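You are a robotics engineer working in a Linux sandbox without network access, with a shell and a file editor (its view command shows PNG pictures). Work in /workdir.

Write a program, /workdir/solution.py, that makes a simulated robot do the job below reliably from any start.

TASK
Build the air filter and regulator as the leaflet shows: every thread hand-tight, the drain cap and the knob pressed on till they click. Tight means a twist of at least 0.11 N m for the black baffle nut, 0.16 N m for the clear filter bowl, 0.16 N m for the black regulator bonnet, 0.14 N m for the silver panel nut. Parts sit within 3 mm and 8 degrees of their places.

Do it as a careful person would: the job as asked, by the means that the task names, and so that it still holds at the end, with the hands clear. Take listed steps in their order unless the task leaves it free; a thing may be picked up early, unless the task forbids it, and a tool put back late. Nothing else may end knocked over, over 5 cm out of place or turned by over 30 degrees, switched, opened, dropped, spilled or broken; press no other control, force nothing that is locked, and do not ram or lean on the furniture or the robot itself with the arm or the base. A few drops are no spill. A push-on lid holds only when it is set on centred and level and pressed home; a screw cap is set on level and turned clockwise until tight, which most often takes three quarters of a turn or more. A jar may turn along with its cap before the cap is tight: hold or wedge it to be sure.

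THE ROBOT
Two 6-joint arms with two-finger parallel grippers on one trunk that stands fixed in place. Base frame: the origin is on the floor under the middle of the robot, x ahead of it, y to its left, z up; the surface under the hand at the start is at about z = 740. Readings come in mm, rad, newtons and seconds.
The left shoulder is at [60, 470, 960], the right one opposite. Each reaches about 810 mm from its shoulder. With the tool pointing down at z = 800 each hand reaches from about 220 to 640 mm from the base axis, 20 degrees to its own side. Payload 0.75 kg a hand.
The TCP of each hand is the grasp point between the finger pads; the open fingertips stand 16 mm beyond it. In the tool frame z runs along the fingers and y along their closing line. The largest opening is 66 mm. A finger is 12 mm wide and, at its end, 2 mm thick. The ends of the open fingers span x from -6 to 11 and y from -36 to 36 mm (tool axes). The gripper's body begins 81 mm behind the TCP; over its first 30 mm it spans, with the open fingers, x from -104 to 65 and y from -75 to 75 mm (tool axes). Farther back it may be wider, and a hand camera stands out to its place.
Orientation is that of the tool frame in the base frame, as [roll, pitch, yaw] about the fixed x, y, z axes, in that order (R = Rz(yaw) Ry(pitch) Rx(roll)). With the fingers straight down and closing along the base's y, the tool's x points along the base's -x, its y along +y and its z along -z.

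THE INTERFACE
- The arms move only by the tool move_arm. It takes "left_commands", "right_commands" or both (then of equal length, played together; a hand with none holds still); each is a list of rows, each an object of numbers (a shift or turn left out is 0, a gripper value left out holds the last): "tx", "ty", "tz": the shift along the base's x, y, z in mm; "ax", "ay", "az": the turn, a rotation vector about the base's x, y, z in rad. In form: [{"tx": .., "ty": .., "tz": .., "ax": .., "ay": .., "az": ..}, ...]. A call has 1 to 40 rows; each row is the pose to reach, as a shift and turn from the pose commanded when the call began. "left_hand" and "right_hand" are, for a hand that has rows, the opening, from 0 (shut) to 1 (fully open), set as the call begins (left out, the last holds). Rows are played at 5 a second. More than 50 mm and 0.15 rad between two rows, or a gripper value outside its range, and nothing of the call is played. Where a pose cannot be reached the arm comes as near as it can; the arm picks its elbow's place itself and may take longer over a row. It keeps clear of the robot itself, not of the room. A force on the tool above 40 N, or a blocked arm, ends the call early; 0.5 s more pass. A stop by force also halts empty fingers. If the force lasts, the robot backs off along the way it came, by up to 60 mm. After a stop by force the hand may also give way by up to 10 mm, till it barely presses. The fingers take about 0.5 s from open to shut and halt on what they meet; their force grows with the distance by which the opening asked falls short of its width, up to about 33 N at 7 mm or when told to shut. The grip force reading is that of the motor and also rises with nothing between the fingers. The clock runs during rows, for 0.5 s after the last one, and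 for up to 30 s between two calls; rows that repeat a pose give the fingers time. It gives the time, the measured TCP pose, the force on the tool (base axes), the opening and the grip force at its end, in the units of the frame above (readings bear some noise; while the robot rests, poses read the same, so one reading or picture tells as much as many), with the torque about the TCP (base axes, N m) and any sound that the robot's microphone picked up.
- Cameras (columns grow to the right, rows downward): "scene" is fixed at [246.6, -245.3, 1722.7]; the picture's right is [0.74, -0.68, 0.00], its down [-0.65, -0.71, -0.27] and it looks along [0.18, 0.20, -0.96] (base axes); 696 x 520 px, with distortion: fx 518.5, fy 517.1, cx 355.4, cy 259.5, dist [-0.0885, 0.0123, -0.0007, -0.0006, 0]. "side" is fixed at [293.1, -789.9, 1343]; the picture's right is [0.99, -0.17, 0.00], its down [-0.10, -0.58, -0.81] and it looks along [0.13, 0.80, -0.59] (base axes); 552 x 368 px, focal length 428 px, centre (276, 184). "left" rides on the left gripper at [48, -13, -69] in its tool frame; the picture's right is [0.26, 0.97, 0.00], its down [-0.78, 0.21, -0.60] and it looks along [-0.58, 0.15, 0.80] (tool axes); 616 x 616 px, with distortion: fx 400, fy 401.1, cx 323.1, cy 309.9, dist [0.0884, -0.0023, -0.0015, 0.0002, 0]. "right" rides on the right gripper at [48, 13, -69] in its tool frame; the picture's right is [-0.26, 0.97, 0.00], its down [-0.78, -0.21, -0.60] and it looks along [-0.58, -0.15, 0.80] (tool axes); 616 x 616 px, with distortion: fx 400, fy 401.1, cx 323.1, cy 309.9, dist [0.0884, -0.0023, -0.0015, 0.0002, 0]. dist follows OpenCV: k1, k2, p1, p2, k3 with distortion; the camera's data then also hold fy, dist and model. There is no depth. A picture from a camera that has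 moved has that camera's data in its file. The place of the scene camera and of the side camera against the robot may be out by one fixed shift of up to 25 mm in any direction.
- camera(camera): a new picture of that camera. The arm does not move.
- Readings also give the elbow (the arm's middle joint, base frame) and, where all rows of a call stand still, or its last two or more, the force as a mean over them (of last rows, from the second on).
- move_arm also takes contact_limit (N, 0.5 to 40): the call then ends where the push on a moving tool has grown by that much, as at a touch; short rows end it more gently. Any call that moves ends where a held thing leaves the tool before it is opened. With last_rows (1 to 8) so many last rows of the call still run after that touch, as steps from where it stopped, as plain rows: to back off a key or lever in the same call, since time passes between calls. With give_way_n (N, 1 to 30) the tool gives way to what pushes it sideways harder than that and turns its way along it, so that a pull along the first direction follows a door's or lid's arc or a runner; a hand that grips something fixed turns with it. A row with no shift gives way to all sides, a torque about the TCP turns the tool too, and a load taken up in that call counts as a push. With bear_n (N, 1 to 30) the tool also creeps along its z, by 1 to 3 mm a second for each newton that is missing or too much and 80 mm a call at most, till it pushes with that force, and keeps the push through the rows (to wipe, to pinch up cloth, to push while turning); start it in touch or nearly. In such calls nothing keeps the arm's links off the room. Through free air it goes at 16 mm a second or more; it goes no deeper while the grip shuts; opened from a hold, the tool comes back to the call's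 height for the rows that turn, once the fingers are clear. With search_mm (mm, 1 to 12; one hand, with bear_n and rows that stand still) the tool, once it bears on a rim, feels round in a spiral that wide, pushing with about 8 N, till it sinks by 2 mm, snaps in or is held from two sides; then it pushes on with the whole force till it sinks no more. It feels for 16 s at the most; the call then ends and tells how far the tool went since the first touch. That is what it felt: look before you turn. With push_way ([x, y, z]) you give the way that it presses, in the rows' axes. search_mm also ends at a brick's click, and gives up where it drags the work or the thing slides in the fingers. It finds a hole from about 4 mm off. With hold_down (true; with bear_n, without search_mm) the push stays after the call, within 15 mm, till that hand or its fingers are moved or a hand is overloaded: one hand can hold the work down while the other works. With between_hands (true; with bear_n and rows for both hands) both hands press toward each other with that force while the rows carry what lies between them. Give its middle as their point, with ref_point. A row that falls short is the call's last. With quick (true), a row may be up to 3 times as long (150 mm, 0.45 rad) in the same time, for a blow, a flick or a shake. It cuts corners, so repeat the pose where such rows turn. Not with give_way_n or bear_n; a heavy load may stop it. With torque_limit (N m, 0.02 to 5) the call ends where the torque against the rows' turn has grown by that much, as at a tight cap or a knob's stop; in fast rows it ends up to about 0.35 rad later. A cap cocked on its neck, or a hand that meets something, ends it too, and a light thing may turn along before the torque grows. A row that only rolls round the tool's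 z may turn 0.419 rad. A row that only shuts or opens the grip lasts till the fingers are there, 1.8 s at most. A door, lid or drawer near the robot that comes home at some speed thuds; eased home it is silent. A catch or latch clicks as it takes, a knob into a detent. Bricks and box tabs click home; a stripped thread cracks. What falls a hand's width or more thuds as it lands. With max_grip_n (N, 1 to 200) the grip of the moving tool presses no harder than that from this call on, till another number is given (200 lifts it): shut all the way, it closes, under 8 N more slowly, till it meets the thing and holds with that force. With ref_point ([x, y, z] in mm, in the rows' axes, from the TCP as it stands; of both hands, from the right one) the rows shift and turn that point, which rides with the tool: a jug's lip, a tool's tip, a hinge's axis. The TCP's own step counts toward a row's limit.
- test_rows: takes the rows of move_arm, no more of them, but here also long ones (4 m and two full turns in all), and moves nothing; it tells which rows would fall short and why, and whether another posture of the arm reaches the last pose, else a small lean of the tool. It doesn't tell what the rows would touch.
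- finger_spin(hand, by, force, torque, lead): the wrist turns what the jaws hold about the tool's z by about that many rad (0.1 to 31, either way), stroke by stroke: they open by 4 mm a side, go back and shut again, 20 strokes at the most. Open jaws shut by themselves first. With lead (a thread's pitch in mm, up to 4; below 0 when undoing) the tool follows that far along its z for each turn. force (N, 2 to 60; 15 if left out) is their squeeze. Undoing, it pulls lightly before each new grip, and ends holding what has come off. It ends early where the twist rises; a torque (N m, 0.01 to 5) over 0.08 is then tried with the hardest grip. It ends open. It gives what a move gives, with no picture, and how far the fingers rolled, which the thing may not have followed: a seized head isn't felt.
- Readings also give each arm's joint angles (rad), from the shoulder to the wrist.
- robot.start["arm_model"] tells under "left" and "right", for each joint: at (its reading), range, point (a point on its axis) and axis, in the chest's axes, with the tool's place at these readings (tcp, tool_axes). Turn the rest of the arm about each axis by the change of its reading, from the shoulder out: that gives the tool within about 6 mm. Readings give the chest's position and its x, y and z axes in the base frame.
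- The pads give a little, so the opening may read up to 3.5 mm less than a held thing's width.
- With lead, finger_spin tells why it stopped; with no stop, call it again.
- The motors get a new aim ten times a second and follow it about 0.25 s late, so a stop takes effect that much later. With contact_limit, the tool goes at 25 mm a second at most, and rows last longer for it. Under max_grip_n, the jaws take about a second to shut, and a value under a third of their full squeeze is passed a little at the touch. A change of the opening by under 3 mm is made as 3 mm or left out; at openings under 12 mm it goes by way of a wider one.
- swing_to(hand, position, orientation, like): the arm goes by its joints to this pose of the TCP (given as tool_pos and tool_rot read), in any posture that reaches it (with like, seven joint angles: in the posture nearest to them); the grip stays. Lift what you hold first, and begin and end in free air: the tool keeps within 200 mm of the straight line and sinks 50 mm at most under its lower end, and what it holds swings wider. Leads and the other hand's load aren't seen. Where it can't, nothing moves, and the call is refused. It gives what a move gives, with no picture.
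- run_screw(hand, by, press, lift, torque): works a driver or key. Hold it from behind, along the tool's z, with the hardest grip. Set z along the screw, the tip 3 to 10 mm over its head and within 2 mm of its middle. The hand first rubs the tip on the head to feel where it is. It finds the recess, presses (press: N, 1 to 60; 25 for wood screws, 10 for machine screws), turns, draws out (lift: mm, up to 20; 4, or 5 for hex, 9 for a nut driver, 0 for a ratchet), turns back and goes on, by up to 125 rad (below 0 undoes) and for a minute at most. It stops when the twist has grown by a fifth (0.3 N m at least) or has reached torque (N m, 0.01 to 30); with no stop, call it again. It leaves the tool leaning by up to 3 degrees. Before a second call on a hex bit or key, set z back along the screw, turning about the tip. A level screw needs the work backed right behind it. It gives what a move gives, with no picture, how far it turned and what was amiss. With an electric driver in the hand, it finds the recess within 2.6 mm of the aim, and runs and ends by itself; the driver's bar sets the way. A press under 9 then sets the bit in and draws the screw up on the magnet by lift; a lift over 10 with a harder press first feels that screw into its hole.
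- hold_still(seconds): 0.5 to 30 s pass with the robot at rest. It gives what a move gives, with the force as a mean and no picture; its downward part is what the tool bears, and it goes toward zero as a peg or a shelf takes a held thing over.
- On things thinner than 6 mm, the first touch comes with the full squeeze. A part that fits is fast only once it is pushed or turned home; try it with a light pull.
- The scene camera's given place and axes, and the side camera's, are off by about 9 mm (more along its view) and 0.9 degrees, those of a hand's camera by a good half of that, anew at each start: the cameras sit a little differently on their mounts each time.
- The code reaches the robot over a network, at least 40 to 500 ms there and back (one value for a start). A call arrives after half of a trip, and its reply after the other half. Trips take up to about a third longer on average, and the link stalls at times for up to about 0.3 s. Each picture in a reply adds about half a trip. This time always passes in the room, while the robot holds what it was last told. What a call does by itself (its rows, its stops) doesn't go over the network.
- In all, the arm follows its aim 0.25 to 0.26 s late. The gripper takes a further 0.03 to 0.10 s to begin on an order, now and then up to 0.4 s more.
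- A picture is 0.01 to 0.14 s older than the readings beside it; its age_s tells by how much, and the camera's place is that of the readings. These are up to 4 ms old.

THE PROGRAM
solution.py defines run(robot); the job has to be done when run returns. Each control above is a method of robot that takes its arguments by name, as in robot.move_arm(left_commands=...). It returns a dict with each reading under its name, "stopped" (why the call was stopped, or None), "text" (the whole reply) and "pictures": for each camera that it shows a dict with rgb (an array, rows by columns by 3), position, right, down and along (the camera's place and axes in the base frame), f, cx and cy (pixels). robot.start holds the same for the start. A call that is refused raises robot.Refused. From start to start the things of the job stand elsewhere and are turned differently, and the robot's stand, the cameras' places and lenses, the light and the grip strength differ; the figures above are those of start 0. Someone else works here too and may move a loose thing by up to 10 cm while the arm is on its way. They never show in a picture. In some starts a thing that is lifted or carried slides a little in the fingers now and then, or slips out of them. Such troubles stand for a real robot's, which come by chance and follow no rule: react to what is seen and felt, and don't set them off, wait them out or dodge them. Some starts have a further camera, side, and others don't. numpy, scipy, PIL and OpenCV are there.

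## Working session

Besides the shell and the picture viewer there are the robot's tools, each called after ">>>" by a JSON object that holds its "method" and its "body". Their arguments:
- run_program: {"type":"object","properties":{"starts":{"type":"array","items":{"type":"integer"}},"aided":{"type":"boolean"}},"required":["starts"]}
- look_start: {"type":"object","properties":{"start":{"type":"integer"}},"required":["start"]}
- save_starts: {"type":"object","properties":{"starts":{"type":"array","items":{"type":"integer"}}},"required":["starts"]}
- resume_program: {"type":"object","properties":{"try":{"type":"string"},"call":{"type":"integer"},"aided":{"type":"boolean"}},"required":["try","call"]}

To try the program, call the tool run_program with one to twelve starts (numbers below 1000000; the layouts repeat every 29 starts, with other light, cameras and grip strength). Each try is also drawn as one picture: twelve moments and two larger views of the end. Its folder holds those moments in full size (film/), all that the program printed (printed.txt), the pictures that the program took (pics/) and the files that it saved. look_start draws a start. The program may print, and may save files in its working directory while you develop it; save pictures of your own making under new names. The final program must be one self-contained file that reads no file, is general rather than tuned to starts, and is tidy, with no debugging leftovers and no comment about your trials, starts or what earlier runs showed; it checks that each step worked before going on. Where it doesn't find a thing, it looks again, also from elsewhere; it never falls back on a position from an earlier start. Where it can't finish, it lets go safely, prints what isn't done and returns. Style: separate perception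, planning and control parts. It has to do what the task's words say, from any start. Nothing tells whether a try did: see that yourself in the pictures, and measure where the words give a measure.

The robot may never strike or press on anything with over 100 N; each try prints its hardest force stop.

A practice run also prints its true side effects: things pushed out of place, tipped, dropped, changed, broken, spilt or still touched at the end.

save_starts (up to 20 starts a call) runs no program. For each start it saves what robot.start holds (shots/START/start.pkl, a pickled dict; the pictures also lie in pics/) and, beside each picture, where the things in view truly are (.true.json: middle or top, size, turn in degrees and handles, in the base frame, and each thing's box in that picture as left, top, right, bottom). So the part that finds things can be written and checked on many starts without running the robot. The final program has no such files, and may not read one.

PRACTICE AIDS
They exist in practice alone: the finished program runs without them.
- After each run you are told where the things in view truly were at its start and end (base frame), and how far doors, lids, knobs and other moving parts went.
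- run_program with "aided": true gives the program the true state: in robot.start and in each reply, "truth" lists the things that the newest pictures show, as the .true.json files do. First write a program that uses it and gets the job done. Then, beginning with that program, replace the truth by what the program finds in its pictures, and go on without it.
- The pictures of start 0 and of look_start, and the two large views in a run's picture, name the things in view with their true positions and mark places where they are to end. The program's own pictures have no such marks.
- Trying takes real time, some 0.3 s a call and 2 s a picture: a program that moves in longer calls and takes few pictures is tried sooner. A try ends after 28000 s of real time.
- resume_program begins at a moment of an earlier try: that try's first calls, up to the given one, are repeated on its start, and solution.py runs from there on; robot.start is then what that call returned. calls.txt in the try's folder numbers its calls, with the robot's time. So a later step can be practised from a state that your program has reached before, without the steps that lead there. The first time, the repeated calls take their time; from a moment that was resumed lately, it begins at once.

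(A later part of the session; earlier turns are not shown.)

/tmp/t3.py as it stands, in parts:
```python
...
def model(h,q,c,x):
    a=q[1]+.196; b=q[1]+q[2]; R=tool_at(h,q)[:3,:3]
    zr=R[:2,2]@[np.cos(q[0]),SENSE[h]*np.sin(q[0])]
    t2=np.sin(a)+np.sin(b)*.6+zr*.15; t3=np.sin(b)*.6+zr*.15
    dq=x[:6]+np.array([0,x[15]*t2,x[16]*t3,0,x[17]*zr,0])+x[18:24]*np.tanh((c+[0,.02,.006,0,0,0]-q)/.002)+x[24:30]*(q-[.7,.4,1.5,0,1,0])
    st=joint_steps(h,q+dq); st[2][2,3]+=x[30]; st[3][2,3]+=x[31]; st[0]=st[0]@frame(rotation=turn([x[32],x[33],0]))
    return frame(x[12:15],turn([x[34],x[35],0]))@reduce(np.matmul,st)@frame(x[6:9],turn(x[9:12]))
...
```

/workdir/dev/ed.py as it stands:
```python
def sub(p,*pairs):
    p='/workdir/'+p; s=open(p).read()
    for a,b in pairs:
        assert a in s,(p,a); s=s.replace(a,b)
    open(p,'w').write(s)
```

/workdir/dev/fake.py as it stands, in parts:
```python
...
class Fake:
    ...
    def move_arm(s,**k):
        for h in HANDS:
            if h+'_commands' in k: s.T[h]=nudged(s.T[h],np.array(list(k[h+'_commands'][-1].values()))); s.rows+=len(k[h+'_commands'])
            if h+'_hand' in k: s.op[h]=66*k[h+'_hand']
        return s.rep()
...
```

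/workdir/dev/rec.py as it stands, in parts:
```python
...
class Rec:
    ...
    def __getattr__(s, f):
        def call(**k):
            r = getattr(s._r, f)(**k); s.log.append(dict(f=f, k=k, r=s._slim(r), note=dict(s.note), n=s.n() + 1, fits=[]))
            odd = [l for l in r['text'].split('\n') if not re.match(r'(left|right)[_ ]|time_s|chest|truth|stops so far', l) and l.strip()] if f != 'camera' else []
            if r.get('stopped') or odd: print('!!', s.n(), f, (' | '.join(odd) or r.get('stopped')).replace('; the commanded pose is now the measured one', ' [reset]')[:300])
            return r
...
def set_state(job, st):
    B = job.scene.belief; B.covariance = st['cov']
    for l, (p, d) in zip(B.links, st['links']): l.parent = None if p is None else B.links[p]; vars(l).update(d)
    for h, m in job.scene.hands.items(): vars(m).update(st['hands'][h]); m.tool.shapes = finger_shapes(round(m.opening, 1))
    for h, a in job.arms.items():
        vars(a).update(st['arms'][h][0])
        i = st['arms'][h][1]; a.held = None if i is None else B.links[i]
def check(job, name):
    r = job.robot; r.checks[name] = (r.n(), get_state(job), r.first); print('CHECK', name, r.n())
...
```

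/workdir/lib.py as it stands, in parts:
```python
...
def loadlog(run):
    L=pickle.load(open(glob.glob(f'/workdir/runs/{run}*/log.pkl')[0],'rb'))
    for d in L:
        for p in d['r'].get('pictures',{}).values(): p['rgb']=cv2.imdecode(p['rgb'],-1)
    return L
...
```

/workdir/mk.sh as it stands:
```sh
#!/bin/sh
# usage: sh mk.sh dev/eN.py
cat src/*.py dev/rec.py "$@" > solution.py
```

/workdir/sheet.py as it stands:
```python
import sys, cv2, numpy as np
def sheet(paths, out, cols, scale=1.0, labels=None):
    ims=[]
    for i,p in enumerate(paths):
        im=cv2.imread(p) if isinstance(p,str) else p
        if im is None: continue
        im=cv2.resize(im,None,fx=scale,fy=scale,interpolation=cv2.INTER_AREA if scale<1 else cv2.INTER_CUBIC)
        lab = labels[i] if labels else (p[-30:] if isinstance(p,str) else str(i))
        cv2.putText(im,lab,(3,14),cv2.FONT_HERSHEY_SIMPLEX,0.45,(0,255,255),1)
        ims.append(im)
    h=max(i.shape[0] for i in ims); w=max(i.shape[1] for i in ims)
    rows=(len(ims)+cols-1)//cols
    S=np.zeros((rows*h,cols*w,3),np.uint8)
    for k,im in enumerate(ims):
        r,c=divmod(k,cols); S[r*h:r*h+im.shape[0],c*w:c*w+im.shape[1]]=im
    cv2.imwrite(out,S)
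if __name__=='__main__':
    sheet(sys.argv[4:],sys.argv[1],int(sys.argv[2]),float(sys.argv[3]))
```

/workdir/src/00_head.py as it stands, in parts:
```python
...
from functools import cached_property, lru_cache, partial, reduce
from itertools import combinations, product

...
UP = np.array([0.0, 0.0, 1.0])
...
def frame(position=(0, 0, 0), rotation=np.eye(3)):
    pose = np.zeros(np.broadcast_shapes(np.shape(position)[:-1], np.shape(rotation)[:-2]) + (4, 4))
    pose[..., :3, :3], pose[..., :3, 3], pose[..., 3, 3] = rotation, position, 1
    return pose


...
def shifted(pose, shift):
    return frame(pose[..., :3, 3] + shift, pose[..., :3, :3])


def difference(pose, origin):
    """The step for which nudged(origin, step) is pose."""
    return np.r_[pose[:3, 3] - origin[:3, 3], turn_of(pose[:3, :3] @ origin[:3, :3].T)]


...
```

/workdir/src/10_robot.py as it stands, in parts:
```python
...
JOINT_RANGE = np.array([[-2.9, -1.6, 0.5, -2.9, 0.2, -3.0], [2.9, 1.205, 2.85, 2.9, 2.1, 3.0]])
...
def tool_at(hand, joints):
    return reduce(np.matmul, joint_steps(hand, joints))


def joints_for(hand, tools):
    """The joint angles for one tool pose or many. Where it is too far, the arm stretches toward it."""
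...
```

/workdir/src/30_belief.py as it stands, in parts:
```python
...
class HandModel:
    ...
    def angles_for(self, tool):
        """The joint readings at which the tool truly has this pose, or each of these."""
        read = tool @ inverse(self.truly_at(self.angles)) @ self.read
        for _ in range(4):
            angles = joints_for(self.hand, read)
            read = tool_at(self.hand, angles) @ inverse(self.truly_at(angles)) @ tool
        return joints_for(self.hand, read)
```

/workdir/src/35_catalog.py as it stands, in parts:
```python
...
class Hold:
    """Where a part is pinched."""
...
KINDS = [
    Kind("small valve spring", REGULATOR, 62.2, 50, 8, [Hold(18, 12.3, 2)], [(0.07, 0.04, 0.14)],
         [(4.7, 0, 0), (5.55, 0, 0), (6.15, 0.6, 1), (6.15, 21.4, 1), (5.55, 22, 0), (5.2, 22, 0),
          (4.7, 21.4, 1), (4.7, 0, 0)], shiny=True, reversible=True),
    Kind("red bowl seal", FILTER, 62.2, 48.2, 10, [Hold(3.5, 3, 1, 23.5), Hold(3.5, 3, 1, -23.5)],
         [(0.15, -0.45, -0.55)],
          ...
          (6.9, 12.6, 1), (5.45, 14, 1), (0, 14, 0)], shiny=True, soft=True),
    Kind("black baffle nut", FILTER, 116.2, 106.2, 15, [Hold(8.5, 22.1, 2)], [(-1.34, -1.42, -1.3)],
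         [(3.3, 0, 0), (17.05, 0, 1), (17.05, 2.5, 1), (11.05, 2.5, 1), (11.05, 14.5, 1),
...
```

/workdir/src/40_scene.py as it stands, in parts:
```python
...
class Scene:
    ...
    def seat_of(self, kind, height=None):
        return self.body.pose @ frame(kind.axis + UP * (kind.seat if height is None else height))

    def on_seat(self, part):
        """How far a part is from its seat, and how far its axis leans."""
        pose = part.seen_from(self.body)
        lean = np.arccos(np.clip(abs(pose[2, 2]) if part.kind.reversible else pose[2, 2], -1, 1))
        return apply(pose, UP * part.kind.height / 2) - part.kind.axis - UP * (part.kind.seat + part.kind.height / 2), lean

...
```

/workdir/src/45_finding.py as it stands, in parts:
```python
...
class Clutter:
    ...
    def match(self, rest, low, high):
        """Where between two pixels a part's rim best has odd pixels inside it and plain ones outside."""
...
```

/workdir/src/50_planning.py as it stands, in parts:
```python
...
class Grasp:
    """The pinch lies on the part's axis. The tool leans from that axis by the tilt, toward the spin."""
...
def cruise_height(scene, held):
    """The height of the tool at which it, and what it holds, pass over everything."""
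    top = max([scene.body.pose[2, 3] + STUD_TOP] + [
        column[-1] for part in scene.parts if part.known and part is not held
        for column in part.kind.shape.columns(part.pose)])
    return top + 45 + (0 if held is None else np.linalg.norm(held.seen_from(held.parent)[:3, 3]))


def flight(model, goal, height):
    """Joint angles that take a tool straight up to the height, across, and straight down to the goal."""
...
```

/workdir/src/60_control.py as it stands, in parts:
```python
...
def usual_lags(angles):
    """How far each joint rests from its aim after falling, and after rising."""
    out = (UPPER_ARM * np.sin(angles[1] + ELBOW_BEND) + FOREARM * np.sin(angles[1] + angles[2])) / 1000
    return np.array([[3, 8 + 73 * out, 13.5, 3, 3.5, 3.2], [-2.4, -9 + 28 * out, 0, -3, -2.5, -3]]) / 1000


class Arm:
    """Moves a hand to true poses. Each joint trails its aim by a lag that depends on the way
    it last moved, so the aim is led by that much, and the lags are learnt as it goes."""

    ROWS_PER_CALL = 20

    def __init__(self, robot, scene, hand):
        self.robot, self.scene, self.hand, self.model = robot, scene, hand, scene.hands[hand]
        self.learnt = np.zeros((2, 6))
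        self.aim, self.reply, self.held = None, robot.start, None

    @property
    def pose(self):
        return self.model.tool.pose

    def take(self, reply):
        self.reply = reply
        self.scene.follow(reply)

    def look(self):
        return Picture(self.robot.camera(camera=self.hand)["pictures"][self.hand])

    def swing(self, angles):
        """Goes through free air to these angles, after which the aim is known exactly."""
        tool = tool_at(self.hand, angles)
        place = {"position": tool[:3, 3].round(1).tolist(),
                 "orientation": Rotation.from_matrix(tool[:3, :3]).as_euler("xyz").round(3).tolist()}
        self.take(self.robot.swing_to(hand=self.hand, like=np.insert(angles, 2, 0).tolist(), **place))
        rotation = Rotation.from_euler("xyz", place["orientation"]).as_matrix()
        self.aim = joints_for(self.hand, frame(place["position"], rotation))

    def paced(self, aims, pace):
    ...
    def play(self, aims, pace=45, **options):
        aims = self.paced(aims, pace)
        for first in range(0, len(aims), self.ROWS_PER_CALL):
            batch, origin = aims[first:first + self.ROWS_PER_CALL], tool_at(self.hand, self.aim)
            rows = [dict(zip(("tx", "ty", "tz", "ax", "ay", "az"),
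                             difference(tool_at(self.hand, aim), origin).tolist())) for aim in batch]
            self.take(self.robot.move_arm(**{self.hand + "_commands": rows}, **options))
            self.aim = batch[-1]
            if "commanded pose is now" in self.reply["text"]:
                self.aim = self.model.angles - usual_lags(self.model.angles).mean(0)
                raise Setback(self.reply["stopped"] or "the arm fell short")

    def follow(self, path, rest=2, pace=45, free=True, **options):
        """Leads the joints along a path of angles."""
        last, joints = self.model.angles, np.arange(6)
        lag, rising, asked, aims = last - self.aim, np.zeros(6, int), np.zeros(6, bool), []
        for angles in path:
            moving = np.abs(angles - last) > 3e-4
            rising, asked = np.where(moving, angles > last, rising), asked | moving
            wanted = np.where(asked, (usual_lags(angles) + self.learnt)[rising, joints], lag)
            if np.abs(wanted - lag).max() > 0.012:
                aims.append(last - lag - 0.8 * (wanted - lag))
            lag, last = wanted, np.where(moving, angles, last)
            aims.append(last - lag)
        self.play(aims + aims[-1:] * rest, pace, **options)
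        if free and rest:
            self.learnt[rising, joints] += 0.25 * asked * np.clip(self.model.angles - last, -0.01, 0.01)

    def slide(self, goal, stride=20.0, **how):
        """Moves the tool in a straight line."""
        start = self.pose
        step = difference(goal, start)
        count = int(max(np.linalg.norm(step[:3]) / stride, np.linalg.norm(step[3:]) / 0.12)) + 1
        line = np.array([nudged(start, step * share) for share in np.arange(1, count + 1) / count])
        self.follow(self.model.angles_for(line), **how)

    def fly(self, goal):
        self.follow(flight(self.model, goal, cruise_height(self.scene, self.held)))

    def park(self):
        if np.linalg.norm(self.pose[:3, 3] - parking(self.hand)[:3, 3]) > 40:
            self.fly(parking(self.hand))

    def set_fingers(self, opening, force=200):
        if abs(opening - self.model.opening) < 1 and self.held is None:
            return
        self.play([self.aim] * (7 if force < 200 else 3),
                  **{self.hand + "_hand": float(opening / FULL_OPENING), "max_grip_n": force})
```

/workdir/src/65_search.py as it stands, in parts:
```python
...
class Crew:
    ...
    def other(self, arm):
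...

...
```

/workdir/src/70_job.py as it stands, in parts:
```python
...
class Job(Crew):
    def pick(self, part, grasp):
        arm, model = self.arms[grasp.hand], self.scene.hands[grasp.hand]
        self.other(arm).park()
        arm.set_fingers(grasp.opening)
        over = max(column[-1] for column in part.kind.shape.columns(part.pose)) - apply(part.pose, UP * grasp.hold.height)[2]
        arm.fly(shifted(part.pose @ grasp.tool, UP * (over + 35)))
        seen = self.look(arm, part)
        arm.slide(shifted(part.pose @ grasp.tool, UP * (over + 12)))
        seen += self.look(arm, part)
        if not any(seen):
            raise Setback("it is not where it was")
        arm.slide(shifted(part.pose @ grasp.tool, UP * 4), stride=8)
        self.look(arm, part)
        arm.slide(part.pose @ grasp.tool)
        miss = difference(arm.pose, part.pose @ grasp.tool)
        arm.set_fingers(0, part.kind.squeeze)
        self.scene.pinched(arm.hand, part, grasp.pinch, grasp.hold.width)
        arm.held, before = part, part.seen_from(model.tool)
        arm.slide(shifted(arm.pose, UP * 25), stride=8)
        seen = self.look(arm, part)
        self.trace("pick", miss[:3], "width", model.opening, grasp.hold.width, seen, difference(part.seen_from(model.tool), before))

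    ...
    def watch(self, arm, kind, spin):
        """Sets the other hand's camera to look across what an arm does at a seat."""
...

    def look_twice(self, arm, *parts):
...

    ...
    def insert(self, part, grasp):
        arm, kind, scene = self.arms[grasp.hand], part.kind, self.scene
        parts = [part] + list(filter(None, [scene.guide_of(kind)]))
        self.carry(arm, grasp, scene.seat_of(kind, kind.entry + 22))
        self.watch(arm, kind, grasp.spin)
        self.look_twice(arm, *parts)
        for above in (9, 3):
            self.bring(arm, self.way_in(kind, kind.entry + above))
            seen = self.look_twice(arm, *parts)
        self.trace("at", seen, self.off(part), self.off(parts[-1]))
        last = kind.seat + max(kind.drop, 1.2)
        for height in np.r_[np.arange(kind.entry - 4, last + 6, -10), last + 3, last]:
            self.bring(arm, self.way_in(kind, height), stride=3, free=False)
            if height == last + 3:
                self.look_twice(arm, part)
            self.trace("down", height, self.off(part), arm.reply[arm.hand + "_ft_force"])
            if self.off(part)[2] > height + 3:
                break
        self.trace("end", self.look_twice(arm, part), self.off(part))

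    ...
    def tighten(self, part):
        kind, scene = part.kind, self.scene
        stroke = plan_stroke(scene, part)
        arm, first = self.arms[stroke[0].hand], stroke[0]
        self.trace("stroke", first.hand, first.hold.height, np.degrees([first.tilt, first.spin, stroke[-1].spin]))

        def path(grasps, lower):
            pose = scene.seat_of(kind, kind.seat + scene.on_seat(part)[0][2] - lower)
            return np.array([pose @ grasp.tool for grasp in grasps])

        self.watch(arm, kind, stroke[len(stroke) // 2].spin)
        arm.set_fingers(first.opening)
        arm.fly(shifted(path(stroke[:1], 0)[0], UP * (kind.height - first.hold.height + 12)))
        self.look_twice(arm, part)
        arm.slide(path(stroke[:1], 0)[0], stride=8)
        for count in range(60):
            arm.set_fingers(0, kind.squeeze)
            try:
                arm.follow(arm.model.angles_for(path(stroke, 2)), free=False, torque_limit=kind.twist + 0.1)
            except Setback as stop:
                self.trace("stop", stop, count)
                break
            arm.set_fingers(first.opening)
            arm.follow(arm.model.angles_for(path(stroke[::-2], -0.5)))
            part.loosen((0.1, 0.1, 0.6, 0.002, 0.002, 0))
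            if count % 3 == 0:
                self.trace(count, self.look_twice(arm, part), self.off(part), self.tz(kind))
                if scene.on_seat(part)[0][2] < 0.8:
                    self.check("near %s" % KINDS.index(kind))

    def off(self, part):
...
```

```bash
cd /workdir
cat > /tmp/x.py <<'E'
exec(open('dev/ed.py').read())
sub('src/60_control.py',
('''        self.aim, self.reply, self.held = None, robot.start, None
''','''        self.aim, self.reply, self.held, self.adrift = None, robot.start, None, True
'''),
('''        self.aim = joints_for(self.hand, frame(place["position"], rotation))
''','''        self.aim, self.adrift = joints_for(self.hand, frame(place["position"], rotation)), False
'''),
('''            if "commanded pose is now" in self.reply["text"]:
                self.aim = self.model.angles - usual_lags(self.model.angles).mean(0)
''','''            if any(words in self.reply["text"] for words in ("commanded pose is now", "out of reach")):
                self.aim, self.adrift = self.model.angles - usual_lags(self.model.angles).mean(0), True
'''),
('''        if free and rest:
''','''        if free and not self.adrift:
'''),
('''        self.follow(flight(self.model, goal, cruise_height(self.scene, self.held)))
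''','''        height = cruise_height(self.scene, self.held)
        if self.adrift:
            self.slide(shifted(self.pose, UP * max(height - self.pose[2, 3], 0)))
            self.swing(np.clip(self.model.angles, *JOINT_RANGE))
        self.follow(flight(self.model, goal, height))
'''))
sub('src/35_catalog.py',("[Hold(8.5, 22.1, 2)]","[Hold(11, 22.1, 2)]"))
sub('src/70_job.py',
("        self.watch(arm, kind, stroke[len(stroke) // 2].spin)\n","        self.other(arm).park()\n"),
("""        self.look_twice(arm, part)
        arm.slide(path(stroke[:1], 0)[0], stride=8)""","""        self.look(arm, part)
        arm.slide(path(stroke[:1], 0)[0], stride=8)"""),
("""            if count % 3 == 0:
                self.trace(count, self.look_twice(arm, part), self.off(part), self.tz(kind))
                if scene.on_seat(part)[0][2] < 0.8:
                    self.check("near %s" % KINDS.index(kind))
""","""            if count % 2 == 0 or scene.on_seat(part)[0][2] < 1:
                self.trace(count, self.look(arm, part), self.off(part), self.tz(kind), difference(arm.pose, path(stroke[:1], -0.5)[0])[:3])
                if scene.on_seat(part)[0][2] < 1:
                    self.check("near %s %s" % (KINDS.index(kind), count))
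"""))
sub('dev/rec.py',("if not re.match(r'(left|right)[_ ]|time_s|chest|truth|stops so far', l)","if not re.match(r'(left|right)(_| joints allow)|time_s|chest|truth|stops so far', l)"),
("        vars(a).update(st['arms'][h][0])\n","        a.adrift = False; vars(a).update(st['arms'][h][0])\n"))
E
python3 - < /tmp/x.py
cat > dev/e21.py <<'E'
RESUME=('030','on')
def go(job):
    sc=job.scene; p=sc.parts[7]
    job.tighten(p)
    check(job,'stop')
    print(job.tz(KINDS[2],KINDS[4],KINDS[6],KINDS[7]))
    r=job.robot.log[-2]['r']; print({k:v for k,v in r.items() if 'force' in k or 'torque' in k})
E
sh mk.sh dev/e21.py
```

```text
(no output)
```

>>> {"method": "resume_program", "body": {"try": "030_start0", "call": 330, "aided": true}}

```text
start 0: the program ran to its end; ended at 1734 s after 473 calls; force stops 0; side effects: none; picture: runs/031_start0/film.png
truly, at the start (base frame, mm): red bowl seal middle [345.0, 70.0, 761.0], turned -90.0 degrees; white swirl vane middle [345.0, 150.0, 758.0], turned -90.0 degrees; bronze filter element middle [345.0, 225.0, 768.0], turned -90.0 degrees; black bowl guard middle [465.0, 225.0, 782.0], turned -90.0 degrees; small valve spring middle [379.0, -295.0, 763.0], turned -123.0 degrees; brass poppet middle [414.0, -179.0, 767.0], turned 104.0 degrees; white valve seat middle [345.0, -350.0, 763.0], turned -90.0 degrees; black diaphragm middle [285.0, -377.0, 755.0], turned -58.0 degrees; green main spring middle [308.0, -112.0, 768.0], turned 42.0 degrees; steel spring button middle [562.0, -354.0, 759.0], turned 127.0 degrees; black baffle nut middle [423.0, 87.0, 759.0], turned -124.0 degrees; clear filter bowl middle [540.0, 140.0, 800.0], turned -90.0 degrees; orange drain cap middle [430.0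, 145.0, 759.0], turned -90.0 degrees; black regulator bonnet middle [499.0, -386.0, 778.0], turned -69.0 degrees; silver panel nut middle [631.0, -289.0, 745.0], turned -159.0 degrees; blue adjusting knob middle [587.0, -120.0, 767.0], turned -140.0 degrees
truly, at the end (base frame, mm): red bowl seal middle [491.0, -17.0, 804.0], turned -108.0 degrees; white swirl vane middle [492.0, -16.0, 822.0], turned -141.0 degrees; bronze filter element middle [492.0, -17.0, 844.0], turned -160.0 degrees; black bowl guard middle [466.0, 225.0, 782.0], turned -90.0 degrees; white valve seat middle [489.0, -112.0, 827.0], turned -50.0 degrees; black diaphragm middle [490.0, -112.0, 846.0], turned 166.0 degrees; green main spring middle [309.0, -112.0, 768.0], turned 41.0 degrees; steel spring button middle [562.0, -354.0, 759.0], turned 126.0 degrees; black baffle nut middle [491.0, -17.0, 867.0], turned -175.0 degrees; clear filter bowl middle [541.0, 140.0, 800.0], turned -90.0 degrees; orange drain cap middle [431.0, 145.0, 759.0], turned -90.0 degrees; black regulator bonnet middle [504.0, -385.0, 778.0], turned 14.0 degrees; silver panel nut middle [631.0, -289.0, 745.0], turned -159.0 degrees; blue adjusting knob middle [588.0, -120.0, 767.0], turned -140.0 degrees; filter regulator body middle [491.0, -65.0, 811.0], turned -90.0 degrees; filter parts board middle [446.0, -65.0, 751.0], turned -90.0 degrees
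], -173.0, 0)] [-1.1  0.8 -0.9]
CHECK near 7 40 650
  658 41 [True] [ -0.3   0.8 106.1  -0.7   1.1] [([491.0, -17.0, 867.0], -173.0, 0)] [-0.3 -0.2  0.8]
CHECK near 7 41 658
  666 42 [True] [ -0.3   0.8 106.   -0.7   1.1] [([491.0, -17.0, 867.0], -173.0, 0)] [-0.3  0.2  0.2]
CHECK near 7 42 666
  674 43 [True] [ -0.3   0.8 106.1  -0.7   1.1] [([491.0, -17.0, 867.0], -173.0, 0)] [-0.6 -0.3 -0.5]
CHECK near 7 43 674
  682 44 [True] [ -0.3   0.8 106.   -0.8   1.1] [([491.0, -17.0, 867.0], -173.0, 0)] [ 0.  -0.9  0.4]
CHECK near 7 44 682
  690 45 [True] [ -0.3   0.9 106.   -0.7   1. ] [([491.0, -17.0, 867.0], -173.0, 0)] [-0.2 -0.4 -0.8]
CHECK near 7 45 690
  698 46 [True] [ -0.3   0.9 106.   -0.8   1. ] [([491.0, -17.0, 867.0], -173.0, 0)] [-0.  -0.3 -0.1]
CHECK near 7 46 698
  706 47 [True] [ -0.3   0.8 106.   -0.8   1. ] [([491.0, -17.0, 867.0], -174.0, 0)] [-0.3 -0.3 -0.1]
CHECK near 7 47 706
  714 48 [True] [ -0.3   0.9 106.1  -0.8   1. ] [([491.0, -17.0, 867.0], -174.0, 0)] [-0.6 -0.   0.3]
CHECK near 7 48 714
  722 49 [True] [ -0.3   0.9 106.1  -0.8   1. ] [([491.0, -17.0, 867.0], -174.0, 0)] [-1. -0.  0.]
CHECK near 7 49 722
  730 50 [True] [ -0.3   0.8 106.   -0.8   1. ] [([491.0, -17.0, 867.0], -174.0, 0)] [-0.5 -0.1 -1.2]
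CHECK near 7 50 730
  738 51 [True] [ -0.3   0.8 106.   -0.8   1. ] [([491.0, -17.0, 867.0], -174.0, 0)] [-0.8  0.7  0.5]
CHECK near 7 51 738
  746 52 [True] [ -0.3   0.8 106.1  -0.8   1. ] [([491.0, -17.0, 867.0], -174.0, 0)] [-0.7 -0.1  0.1]
CHECK near 7 52 746
  754 53 [True] [ -0.3   0.8 106.1  -0.8   0.9] [([491.0, -17.0, 867.0], -174.0, 0)] [-0.5 -0.7  0.8]
CHECK near 7 53 754
  762 54 [True] [ -0.3   0.8 106.2  -0.8   0.9] [([491.0, -17.0, 867.0], -175.0, 0)] [-1.1  1.4 -0.2]
CHECK near 7 54 762
  770 55 [True] [ -0.3   0.9 106.   -0.8   0.9] [([491.0, -17.0, 867.0], -175.0, 0)] [ 0.1 -0.6 -0.1]
CHECK near 7 55 770
  778 56 [True] [ -0.3   0.9 106.1  -0.8   0.9] [([491.0, -17.0, 867.0], -175.0, 0)] [-0.6  0.2  0.1]
CHECK near 7 56 778
  786 57 [True] [ -0.3   0.9 106.1  -0.8   0.9] [([491.0, -17.0, 867.0], -175.0, 0)] [-0.8  0.4 -0.1]
CHECK near 7 57 786
  794 58 [True] [ -0.4   0.8 106.1  -0.8   0.9] [([491.0, -17.0, 867.0], -175.0, 0)] [-0.7 -0.3 -0.3]
CHECK near 7 58 794
  802 59 [True] [ -0.3   0.8 106.1  -0.8   0.9] [([491.0, -17.0, 867.0], -175.0, 0)] [-0.2 -0.1 -0.2]
CHECK near 7 59 802
CHECK stop 802
[None, ([489.0, -112.0, 827.0], -50.0, 0), ([490.0, -112.0, 846.0], 166.0, 0), ([491.0, -17.0, 867.0], -175.0, 0)]
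{}
```

```bash
cd /workdir; grep -v CHECK runs/031_start0/printed.txt | head -30 | cut -c1-170; cat > /tmp/x.py <<'E'
from lib import *
L=loadlog('031')
for d in L:
    if d['f']=='move_arm' and (440<d.get('n',0)<500):
        r=d['r']; k=d['k']; rows=k.get('right_commands')
        if rows is None or 'torque_limit' not in k and k.get('right_hand')!=0: continue
        print(d['n'],len(rows),k.get('right_hand'),round(r['time_s']),np.array(r['right_tool_pos']),np.array(r['right_ft_force']),np.array(r['right_wrist_torque']),r['right_grip_width'],r['right_grasp_force'])
E
python3 - < /tmp/x.py
```

```text
resumed [np.float64(0.2), np.float64(0.2)]
  330 stroke right 11 [ 40. 110. -20.]
  344 0 [True] [  0.   -0.1 112.4  -0.4   0.1] [([490.0, -17.0, 873.0], 81.0, 0)] [-0.4  0.4 -0.5]
  358 2 [True] [ -0.1  -0.1 111.6  -0.5   0.3] [([490.0, -17.0, 872.0], 174.0, 0)] [-0.4  0.7  0.8]
  372 4 [True] [ -0.1   0.  110.8  -0.5   0.5] [([490.0, -17.0, 872.0], -82.0, 0)] [ 0.4 -0.1  0.5]
  386 6 [True] [ -0.1   0.1 110.   -0.5   0.6] [([490.0, -17.0, 871.0], 17.0, 0)] [-1.   0.4  0.6]
  400 8 [True] [ -0.1   0.1 109.3  -0.6   0.7] [([490.0, -17.0, 870.0], 122.0, 0)] [-1.1  0.1  0.6]
  414 10 [True] [ -0.2   0.2 108.5  -0.6   0.8] [([490.0, -17.0, 869.0], -141.0, 0)] [0.3 0.3 1.5]
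  428 12 [True] [ -0.2   0.3 107.8  -0.6   0.8] [([490.0, -17.0, 869.0], -46.0, 0)] [-0.6 -0.1  1.7]
  442 14 [True] [ -0.1   0.3 107.   -0.6   0.9] [([490.0, -17.0, 868.0], 54.0, 0)] [-0.3  0.8  1.1]
  450 15 [True] [ -0.1   0.3 106.6  -0.6   0.9] [([490.0, -17.0, 868.0], -76.0, 0)] [-0.6  0.   1. ]
  458 16 [True] [ -0.1   0.4 106.3  -0.6   0.9] [([490.0, -17.0, 867.0], -169.0, 0)] [-0.3  0.3  0.3]
  466 17 [True] [ -0.2   0.4 106.3  -0.6   1. ] [([490.0, -17.0, 867.0], -169.0, 0)] [ 0.2 -0.7 -0.7]
  474 18 [True] [ -0.2   0.5 106.3  -0.6   1. ] [([491.0, -17.0, 867.0], -169.0, 0)] [-0.4 -0.4  0.5]
  482 19 [True] [ -0.2   0.5 106.3  -0.6   1. ] [([491.0, -17.0, 867.0], -169.0, 0)] [-0.4  0.2  0.4]
  490 20 [True] [ -0.2   0.5 106.3  -0.6   1. ] [([491.0, -17.0, 867.0], -169.0, 0)] [ 0.1  0.6 -0.1]
  498 21 [True] [ -0.2   0.6 106.2  -0.6   1. ] [([491.0, -17.0, 867.0], -170.0, 0)] [-0.5  0.1  0.1]
  506 22 [True] [ -0.2   0.6 106.2  -0.6   1. ] [([491.0, -17.0, 867.0], -170.0, 0)] [0.2 1.  0.2]
  514 23 [True] [ -0.2   0.6 106.2  -0.6   1. ] [([491.0, -17.0, 867.0], -170.0, 0)] [ 0.5 -0.2  0.3]
  522 24 [True] [ -0.2   0.6 106.1  -0.6   1. ] [([491.0, -17.0, 867.0], -170.0, 0)] [ 0.2 -0.4  0.6]
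  530 25 [True] [ -0.2   0.7 106.1  -0.6   1. ] [([491.0, -17.0, 867.0], -170.0, 0)] [-0.  -0.1  1.6]
  538 26 [True] [ -0.2   0.7 106.1  -0.6   1. ] [([491.0, -17.0, 867.0], -170.0, 0)] [-0.5  0.3  0. ]
  546 27 [True] [ -0.3   0.7 106.1  -0.6   1. ] [([491.0, -17.0, 867.0], -171.0, 0)] [0.1 0.  0.4]
  554 28 [True] [ -0.2   0.7 106.1  -0.6   1. ] [([491.0, -17.0, 867.0], -171.0, 0)] [-0.7  0.   0.7]
  562 29 [True] [ -0.3   0.7 106.1  -0.6   1.1] [([491.0, -17.0, 867.0], -171.0, 0)] [-0.5  0.2  0.9]
  570 30 [True] [ -0.3   0.8 106.2  -0.7   1.1] [([491.0, -17.0, 867.0], -171.0, 0)] [-0.9  0.7 -0.9]
  578 31 [True] [ -0.3   0.8 106.1  -0.7   1.1] [([491.0, -17.0, 867.0], -171.0, 0)] [-0.4  0.3 -0.2]
  586 32 [True] [ -0.3   0.8 106.   -0.7   1.1] [([491.0, -17.0, 867.0], -171.0, 0)] [-0.1 -0.1  0.8]
  594 33 [True] [ -0.3   0.8 106.   -0.7   1.1] [([491.0, -17.0, 867.0], -171.0, 0)] [ 0.2  0.2 -0.9]
  602 34 [True] [ -0.3   0.8 106.   -0.7   1.1] [([491.0, -17.0, 867.0], -172.0, 0)] [-0.4  0.1  1.4]
443 7 0.0 772 [492.6 -21.8 882.5] [-11.3  -8.3   1.2] [-0.03 -0.05  0.07] 22.4 12.5
444 20 None 780 [490.2 -21.2 883.7] [-3.8 -7.2  1.4] [ 0.28 -0.05  0.13] 22.4 12.7
445 11 None 783 [490.6 -17.7 886.7] [ -9.3 -18.3  -0.1] [ 0.22 -0.19  0.14] 22.4 12.8
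451 7 0.0 795 [492.7 -22.5 882.4] [-7.3 -4.5  1. ] [-0.06  0.09  0.12] 21.9 12.3
452 20 None 800 [489.3 -21.8 883.3] [ -7.1 -10.    2.3] [ 0.26 -0.03  0.16] 21.4 15.7
453 11 None 803 [489.7 -17.6 886.1] [ -9.2 -15.1   0.9] [ 0.14 -0.11  0.11] 21.8 14.9
459 7 0.0 815 [492.6 -23.1 881.4] [-10.4  -5.9   1. ] [-0.01 -0.13 -0.12] 22.3 12.6
460 20 None 820 [488.8 -21.8 881.8] [-6.2 -9.2  2. ] [0.25 0.03 0.19] 22.3 16.3
461 11 None 823 [489.6 -17.2 884.3] [-11.9 -18.4   1.8] [ 0.07 -0.07  0.17] 21.8 14.7
467 7 0.0 836 [492.9 -23.5 880.3] [9.7 5.2 7.9] [-0.09  0.18  0.17] 22.3 12.7
468 20 None 840 [488.7 -21.8 881. ] [ -8.4 -10.7   1.4] [0.21 0.01 0.17] 22.3 16.5
469 11 None 844 [488.7 -16.8 884. ] [-12.  -18.8  -0.3] [ 0.09 -0.13  0.16] 21.8 14.5
475 7 0.0 856 [493.2 -23.8 881.3] [-19.2 -13.5   0.3] [ 0.19 -0.16 -0.16] 22.3 12.7
476 20 None 862 [489.8 -21.4 881.3] [ -8.4 -10.1   3.2] [0.2  0.   0.17] 22.3 15.8
477 11 None 866 [488.4 -16.9 884.2] [ -8.7 -18.1   0.1] [ 0.15 -0.05  0.16] 21.8 14.6
483 7 0.0 878 [492.8 -22.5 881.3] [-18.6 -12.9   0.3] [ 0.14 -0.12 -0.09] 22.3 12.6
484 20 None 885 [489.7 -21.3 881.6] [ -8.5 -12.    2.1] [0.22 0.01 0.19] 22.3 16.4
485 11 None 888 [489.2 -17.  884.7] [-10.6 -18.6   0.6] [ 0.19 -0.07  0.14] 21.8 14.4
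491 7 0.0 901 [493.1 -22.5 880.9] [-3.7 -3.2  4.3] [0.01 0.05 0.06] 22.1 12.9
492 20 None 906 [489.  -21.8 881.2] [ -7.1 -10.8   1.3] [0.25 0.01 0.18] 22.3 16.6
493 11 None 909 [488.2 -16.6 884.6] [-10.9 -18.    0.6] [ 0.17 -0.16  0.17] 21.8 15.2
499 7 0.0 922 [492.9 -23.4 880.8] [-5.4 -3.6  1.5] [-0.04  0.13  0.13] 22.1 12.0
```

```bash
cd /workdir
cat > /tmp/x.py <<'E'
exec(open('dev/ed.py').read())
sub('src/60_control.py',
('''    ROWS_PER_CALL = 20

''',''),
('''        for first in range(0, len(aims), self.ROWS_PER_CALL):
            batch, origin = aims[first:first + self.ROWS_PER_CALL], tool_at(self.hand, self.aim)
            rows = [dict(zip(("tx", "ty", "tz", "ax", "ay", "az"),
                             difference(tool_at(self.hand, aim), origin).tolist())) for aim in batch]
            self.take(self.robot.move_arm(**{self.hand + "_commands": rows}, **options))
            self.aim = batch[-1]
''','''        while aims:
            origin = tool_at(self.hand, self.aim)
            steps = (difference(tool_at(self.hand, aim), origin) for aim in aims[:40])
            rows = [dict(zip(("tx", "ty", "tz", "ax", "ay", "az"), step.tolist()))
                    for step in takewhile(lambda step: np.linalg.norm(step[3:]) < 2.8, steps)]
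            self.take(self.robot.move_arm(**{self.hand + "_commands": rows}, **options))
            self.aim, aims = aims[len(rows) - 1], aims[len(rows):]
'''))
sub('src/00_head.py',("from itertools import combinations, product","from itertools import combinations, product, takewhile"))
E
python3 - < /tmp/x.py
cat > dev/e22.py <<'E'
RESUME=('031','near 7 15')
def go(job):
    sc=job.scene; p=sc.parts[7]; kind=p.kind; arm=job.arms['right']
    def path(a,b,z,n): return arm.model.angles_for(np.array([sc.seat_of(kind,z)@Grasp('right',kind.holds[0],np.radians(40),s).tool for s in np.radians(np.linspace(a,b,n))]))
    at=110
    for F,lim in ((15,.04),(15,.07),(15,.07),(15,.07),(15,.07),(15,.11),(15,.15),(24,.11),(24,.15),(24,.2),(40,.11),(40,.15),(40,.2),(40,.25),(40,.3),(40,.4)):
        arm.set_fingers(36); arm.follow(path(at,95,106.7,6)); arm.slide(shifted(arm.pose,UP*.0)) if 0 else 0
        if arm.adrift:
            arm.slide(shifted(arm.pose,UP*30)); arm.swing(arm.model.angles); arm.follow(path(95,95,106.7,1))
        arm.set_fingers(0,F); t0=np.array(arm.reply['right_wrist_torque'])
        try: arm.follow(path(95,45,105.2,13),free=False,torque_limit=lim); st=0
        except Setback as e: st=1
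        at=np.degrees(np.arctan2(arm.pose[1,2],arm.pose[0,2]))
        print(F,lim,st,'%.0f'%at,t0*100,np.array(arm.reply['right_wrist_torque'])*100,arm.reply['right_grasp_force'],job.tz(kind))
E
sh mk.sh dev/e22.py
```

```text
(no output)
```

>>> {"method": "resume_program", "body": {"try": "031_start0", "call": 450, "aided": true}}

```text
start 0: the program ran to its end; ended at 980 s after 79 calls; force stops 0; side effects: fr baffle is still touched; picture: runs/032_start0/film.png
truly, at the start (base frame, mm): red bowl seal middle [345.0, 70.0, 761.0], turned -90.0 degrees; white swirl vane middle [345.0, 150.0, 758.0], turned -90.0 degrees; bronze filter element middle [345.0, 225.0, 768.0], turned -90.0 degrees; black bowl guard middle [465.0, 225.0, 782.0], turned -90.0 degrees; small valve spring middle [379.0, -295.0, 763.0], turned -123.0 degrees; brass poppet middle [414.0, -179.0, 767.0], turned 104.0 degrees; white valve seat middle [345.0, -350.0, 763.0], turned -90.0 degrees; black diaphragm middle [285.0, -377.0, 755.0], turned -58.0 degrees; green main spring middle [308.0, -112.0, 768.0], turned 42.0 degrees; steel spring button middle [562.0, -354.0, 759.0], turned 127.0 degrees; black baffle nut middle [423.0, 87.0, 759.0], turned -124.0 degrees; clear filter bowl middle [540.0, 140.0, 800.0], turned -90.0 degrees; orange drain cap middle [430.0, 145.0, 759.0], turned -90.0 degrees; black regulator bonnet middle [499.0, -386.0, 778.0], turned -69.0 degrees; silver panel nut middle [631.0, -289.0, 745.0], turned -159.0 degrees; blue adjusting knob middle [587.0, -120.0, 767.0], turned -140.0 degrees
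truly, at the end (base frame, mm): red bowl seal middle [490.0, -17.0, 804.0], turned -108.0 degrees; white swirl vane middle [491.0, -17.0, 822.0], turned -140.0 degrees; bronze filter element middle [490.0, -18.0, 844.0], turned -159.0 degrees; black bowl guard middle [465.0, 225.0, 782.0], turned -90.0 degrees; small valve spring middle [490.0, -112.0, 815.0], turned -118.0 degrees; brass poppet middle [490.0, -112.0, 832.0], turned 106.0 degrees; white valve seat middle [489.0, -112.0, 827.0], turned -49.0 degrees; black diaphragm middle [490.0, -112.0, 846.0], turned 166.0 degrees; green main spring middle [308.0, -112.0, 768.0], turned 41.0 degrees; steel spring button middle [562.0, -354.0, 759.0], turned 126.0 degrees; black baffle nut middle [491.0, -17.0, 867.0], turned -179.0 degrees; clear filter bowl middle [540.0, 140.0, 800.0], turned -90.0 degrees; orange drain cap middle [430.0, 145.0, 759.0], turned -90.0 degrees; black regulator bonnet middle [504.0, -385.0, 778.0], turned 14.0 degrees; silver panel nut middle [631.0, -289.0, 745.0], turned -159.0 degrees; blue adjusting knob middle [587.0, -120.0, 767.0], turned -140.0 degrees
resumed [np.float64(0.3), np.float64(0.2)]
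15 0.04 0 45 [ 15. -14. -16.] [ 12. -11.   2.] 15.5 [([490.0, -17.0, 867.0], -131.0, 0)]
15 0.07 0 45 [-9. 15. 14.] [-15.  18.   7.] 13.0 [([490.0, -17.0, 867.0], -167.0, 0)]
15 0.07 0 45 [-5. 14. 18.] [ 0.  1. 13.] 14.7 [([490.0, -17.0, 867.0], -168.0, 0)]
15 0.07 0 45 [  3. -23. -14.] [13.  5. 13.] 14.4 [([490.0, -17.0, 867.0], -169.0, 0)]
15 0.07 0 45 [-4. 12. 11.] [-6. 11. 10.] 13.9 [([491.0, -17.0, 867.0], -169.0, 0)]
15 0.11 0 45 [  3. -20. -15.] [-16.   6.   1.] 13.7 [([491.0, -17.0, 867.0], -169.0, 0)]
15 0.15 0 45 [11. -8. -8.] [10. -2. 17.] 14.0 [([491.0, -17.0, 867.0], -169.0, 0)]
24 0.11 0 45 [ 13. -17. -20.] [ 11. -15.   7.] 18.0 [([491.0, -17.0, 867.0], -172.0, 0)]
24 0.15 0 45 [-11.  16.  17.] [ 22. -16.   3.] 19.7 [([491.0, -17.0, 867.0], -172.0, 0)]
24 0.2 0 45 [  7. -20. -16.] [-17.  22.   4.] 16.6 [([491.0, -17.0, 867.0], -172.0, 0)]
40 0.11 0 45 [-17.  17.   9.] [ 6. 10.  5.] 33.6 [([491.0, -17.0, 867.0], -178.0, 0)]
40 0.15 0 45 [  9. -16. -21.] [-7. 28.  0.] 33.2 [([491.0, -17.0, 867.0], -178.0, 0)]
40 0.2 0 45 [-15.  14.  10.] [-14.  20.  -7.] 32.8 [([491.0, -17.0, 867.0], -178.0, 0)]
40 0.25 0 45 [ 12. -15. -15.] [ 22. -15.  -3.] 32.7 [([491.0, -17.0, 867.0], -178.0, 0)]
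40 0.3 0 45 [ 11. -19. -13.] [-9. 26.  0.] 33.1 [([491.0, -17.0, 867.0], -179.0, 0)]
40 0.4 0 45 [  8. -17. -17.] [21. -5.  3.] 33.1 [([491.0, -17.0, 867.0], -179.0, 0)]
```

```bash
cd /workdir
cat > dev/e23.py <<'E'
RESUME=('031','near 7 15')
def go(job):
    sc=job.scene; p=sc.parts[7]; kind=p.kind; arm=job.arms['right']
    def path(a,b,z,n): return arm.model.angles_for(np.array([sc.seat_of(kind,z)@Grasp('right',kind.holds[0],np.radians(40),s).tool for s in np.radians(np.linspace(a,b,n))]))
    at=110
    for F in (0,15,15,0,40,40,0,8):
        arm.set_fingers(36); arm.follow(path(at,105,106.2,8))
        if F: arm.set_fingers(0,F)
        out=[]; lag=[]
        for a in (105,85,65,45,25):
            arm.follow(path(a-7,a-20,106.2,3),free=False,rest=0); out.append(arm.reply['right_wrist_torque'][2]*100); lag.append((arm.model.angles-arm.aim)[3:]*1000)
        at=5
        print(F,np.array(out),np.mean(out).round(1),arm.reply['right_grasp_force'],np.array(lag).T.round().astype(int).tolist())
    for F in (0,8,15):
        arm.set_fingers(36); arm.follow(path(at,45,101,4) if 0 else path(at,45,105,4)); at=45
        if F: arm.set_fingers(0,F)
        out=[]; z0=arm.pose[2,3]; base=arm.pose
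        try:
            for k in range(1,11):
                arm.follow(arm.model.angles_for(shifted(base,UP*2.5*k)[None]),free=False,rest=0) if k==1 else arm.play([arm.aim+step])
                step=(arm.model.angles_for(shifted(base,UP*2.5)[None])-arm.model.angles_for(base[None]))[0]
                out.append((arm.pose[2,3]-z0,arm.reply['right_ft_force'][2]))
        except Setback as e: print(e)
        print(F,np.array(out).T)
        arm.set_fingers(36); arm.slide(shifted(arm.pose,UP*10))
        if arm.adrift: arm.swing(arm.model.angles)
E
sh mk.sh dev/e23.py
```

```text
(no output)
```

>>> {"method": "resume_program", "body": {"try": "031_start0", "call": 450, "aided": true}}

```text
start 0: the program ran to its end; ended at 945 s after 97 calls; force stops 0; side effects: none; picture: runs/033_start0/film.png
truly, at the start (base frame, mm): red bowl seal middle [345.0, 70.0, 761.0], turned -90.0 degrees; white swirl vane middle [345.0, 150.0, 758.0], turned -90.0 degrees; bronze filter element middle [345.0, 225.0, 768.0], turned -90.0 degrees; black bowl guard middle [465.0, 225.0, 782.0], turned -90.0 degrees; small valve spring middle [379.0, -295.0, 763.0], turned -123.0 degrees; brass poppet middle [414.0, -179.0, 767.0], turned 104.0 degrees; white valve seat middle [345.0, -350.0, 763.0], turned -90.0 degrees; black diaphragm middle [285.0, -377.0, 755.0], turned -58.0 degrees; green main spring middle [308.0, -112.0, 768.0], turned 42.0 degrees; steel spring button middle [562.0, -354.0, 759.0], turned 127.0 degrees; black baffle nut middle [423.0, 87.0, 759.0], turned -124.0 degrees; clear filter bowl middle [540.0, 140.0, 800.0], turned -90.0 degrees; orange drain cap middle [430.0, 145.0, 759.0], turned -90.0 degrees; black regulator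 bonnet middle [499.0, -386.0, 778.0], turned -69.0 degrees; silver panel nut middle [631.0, -289.0, 745.0], turned -159.0 degrees; blue adjusting knob middle [587.0, -120.0, 767.0], turned -140.0 degrees
truly, at the end (base frame, mm): red bowl seal middle [490.0, -17.0, 804.0], turned -108.0 degrees; white swirl vane middle [491.0, -16.0, 822.0], turned -140.0 degrees; bronze filter element middle [491.0, -17.0, 844.0], turned -158.0 degrees; black bowl guard middle [465.0, 225.0, 782.0], turned -90.0 degrees; white valve seat middle [490.0, -112.0, 827.0], turned -49.0 degrees; black diaphragm middle [490.0, -112.0, 846.0], turned 166.0 degrees; green main spring middle [308.0, -112.0, 768.0], turned 41.0 degrees; steel spring button middle [562.0, -354.0, 759.0], turned 126.0 degrees; black baffle nut middle [490.0, -17.0, 867.0], turned -179.0 degrees; clear filter bowl middle [540.0, 140.0, 800.0], turned -90.0 degrees; orange drain cap middle [430.0, 145.0, 759.0], turned -90.0 degrees; black regulator bonnet middle [504.0, -385.0, 778.0], turned 14.0 degrees; silver panel nut middle [631.0, -289.0, 745.0], turned -159.0 degrees; blue adjusting knob middle [587.0, -120.0, 767.0], turned -140.0 degrees; filter regulator body middle [490.0, -65.0, 811.0], turned -90.0 degrees; filter parts board middle [445.0, -65.0, 751.0], turned -90.0 degrees
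resumed [np.float64(0.3), np.float64(0.2)]
0 [ 9.  9. -1.  3. 11.] 6.2 0.1 [[-2, 7, 20, 12, 12], [8, 7, 10, 0, -7], [-7, -11, -21, -5, -13]]
15 [ 9.  9.  0. 14. 28.] 12.0 14.3 [[-5, 5, 16, 16, 11], [11, 3, 4, -6, -3], [0, -8, -10, -18, -25]]
15 [21. 16. 15. 10. 27.] 17.8 15.0 [[-8, -4, 17, 13, 3], [13, 4, 10, -3, -5], [-6, 0, -24, -13, -13]]
0 [ 5. 10.  1.  6. 11.] 6.6 0.1 [[-3, 15, 12, 12, 10], [7, 11, 7, -6, -11], [-3, -18, -8, -9, -9]]
40 [24. 44.  3. 38. 18.] 25.4 32.8 [[-1, 8, 23, 7, 3], [14, 10, 8, -12, -6], [-7, -33, -23, -25, -5]]
40 [27. 44.  4. 41. 21.] 27.4 32.9 [[0, 3, 10, 8, 16], [10, 12, 0, -2, -7], [-15, -28, -10, -24, -16]]
0 [ 9. 11. -4.  9. 10.] 7.0 0.2 [[-3, 8, 17, -1, 9], [5, 5, 9, -2, -7], [-4, -9, -15, -2, -10]]
8 [19. 17. -3. 16. 10.] 11.8 6.2 [[-10, 5, 10, 6, 4], [17, 6, 9, -1, -8], [2, -14, -7, -9, -5]]
0 [[ 1.5  2.4  5.2  7.9 11.1 13.5 15.7 18.5 21.5 23.8]
 [-5.4 -6.7 -5.9 -6.6 -6.6 -7.  -5.9 -6.6 -5.3 -6.2]]
!! 531 move_arm stopped in row 1 (right hand): the held thing left the tool [reset]
stopped in row 1 (right hand): the held thing left the tool; the commanded pose is now the measured one
8 [[  0.4   0.3   0.8   0.8   1.1   2.    3.    4.4]
 [ -9.9  -8.4 -10.6 -12.3 -11.3 -11.2 -11.8 -12.9]]
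!! 544 move_arm stopped in row 1 (right hand): the held thing left the tool [reset]
stopped in row 1 (right hand): the held thing left the tool; the commanded pose is now the measured one
15 [[  0.3   0.3   0.3   0.8   1.5   2.    4.6]
 [ -9.3  -9.6 -11.  -10.9 -12.5 -11.5  -8.8]]
```

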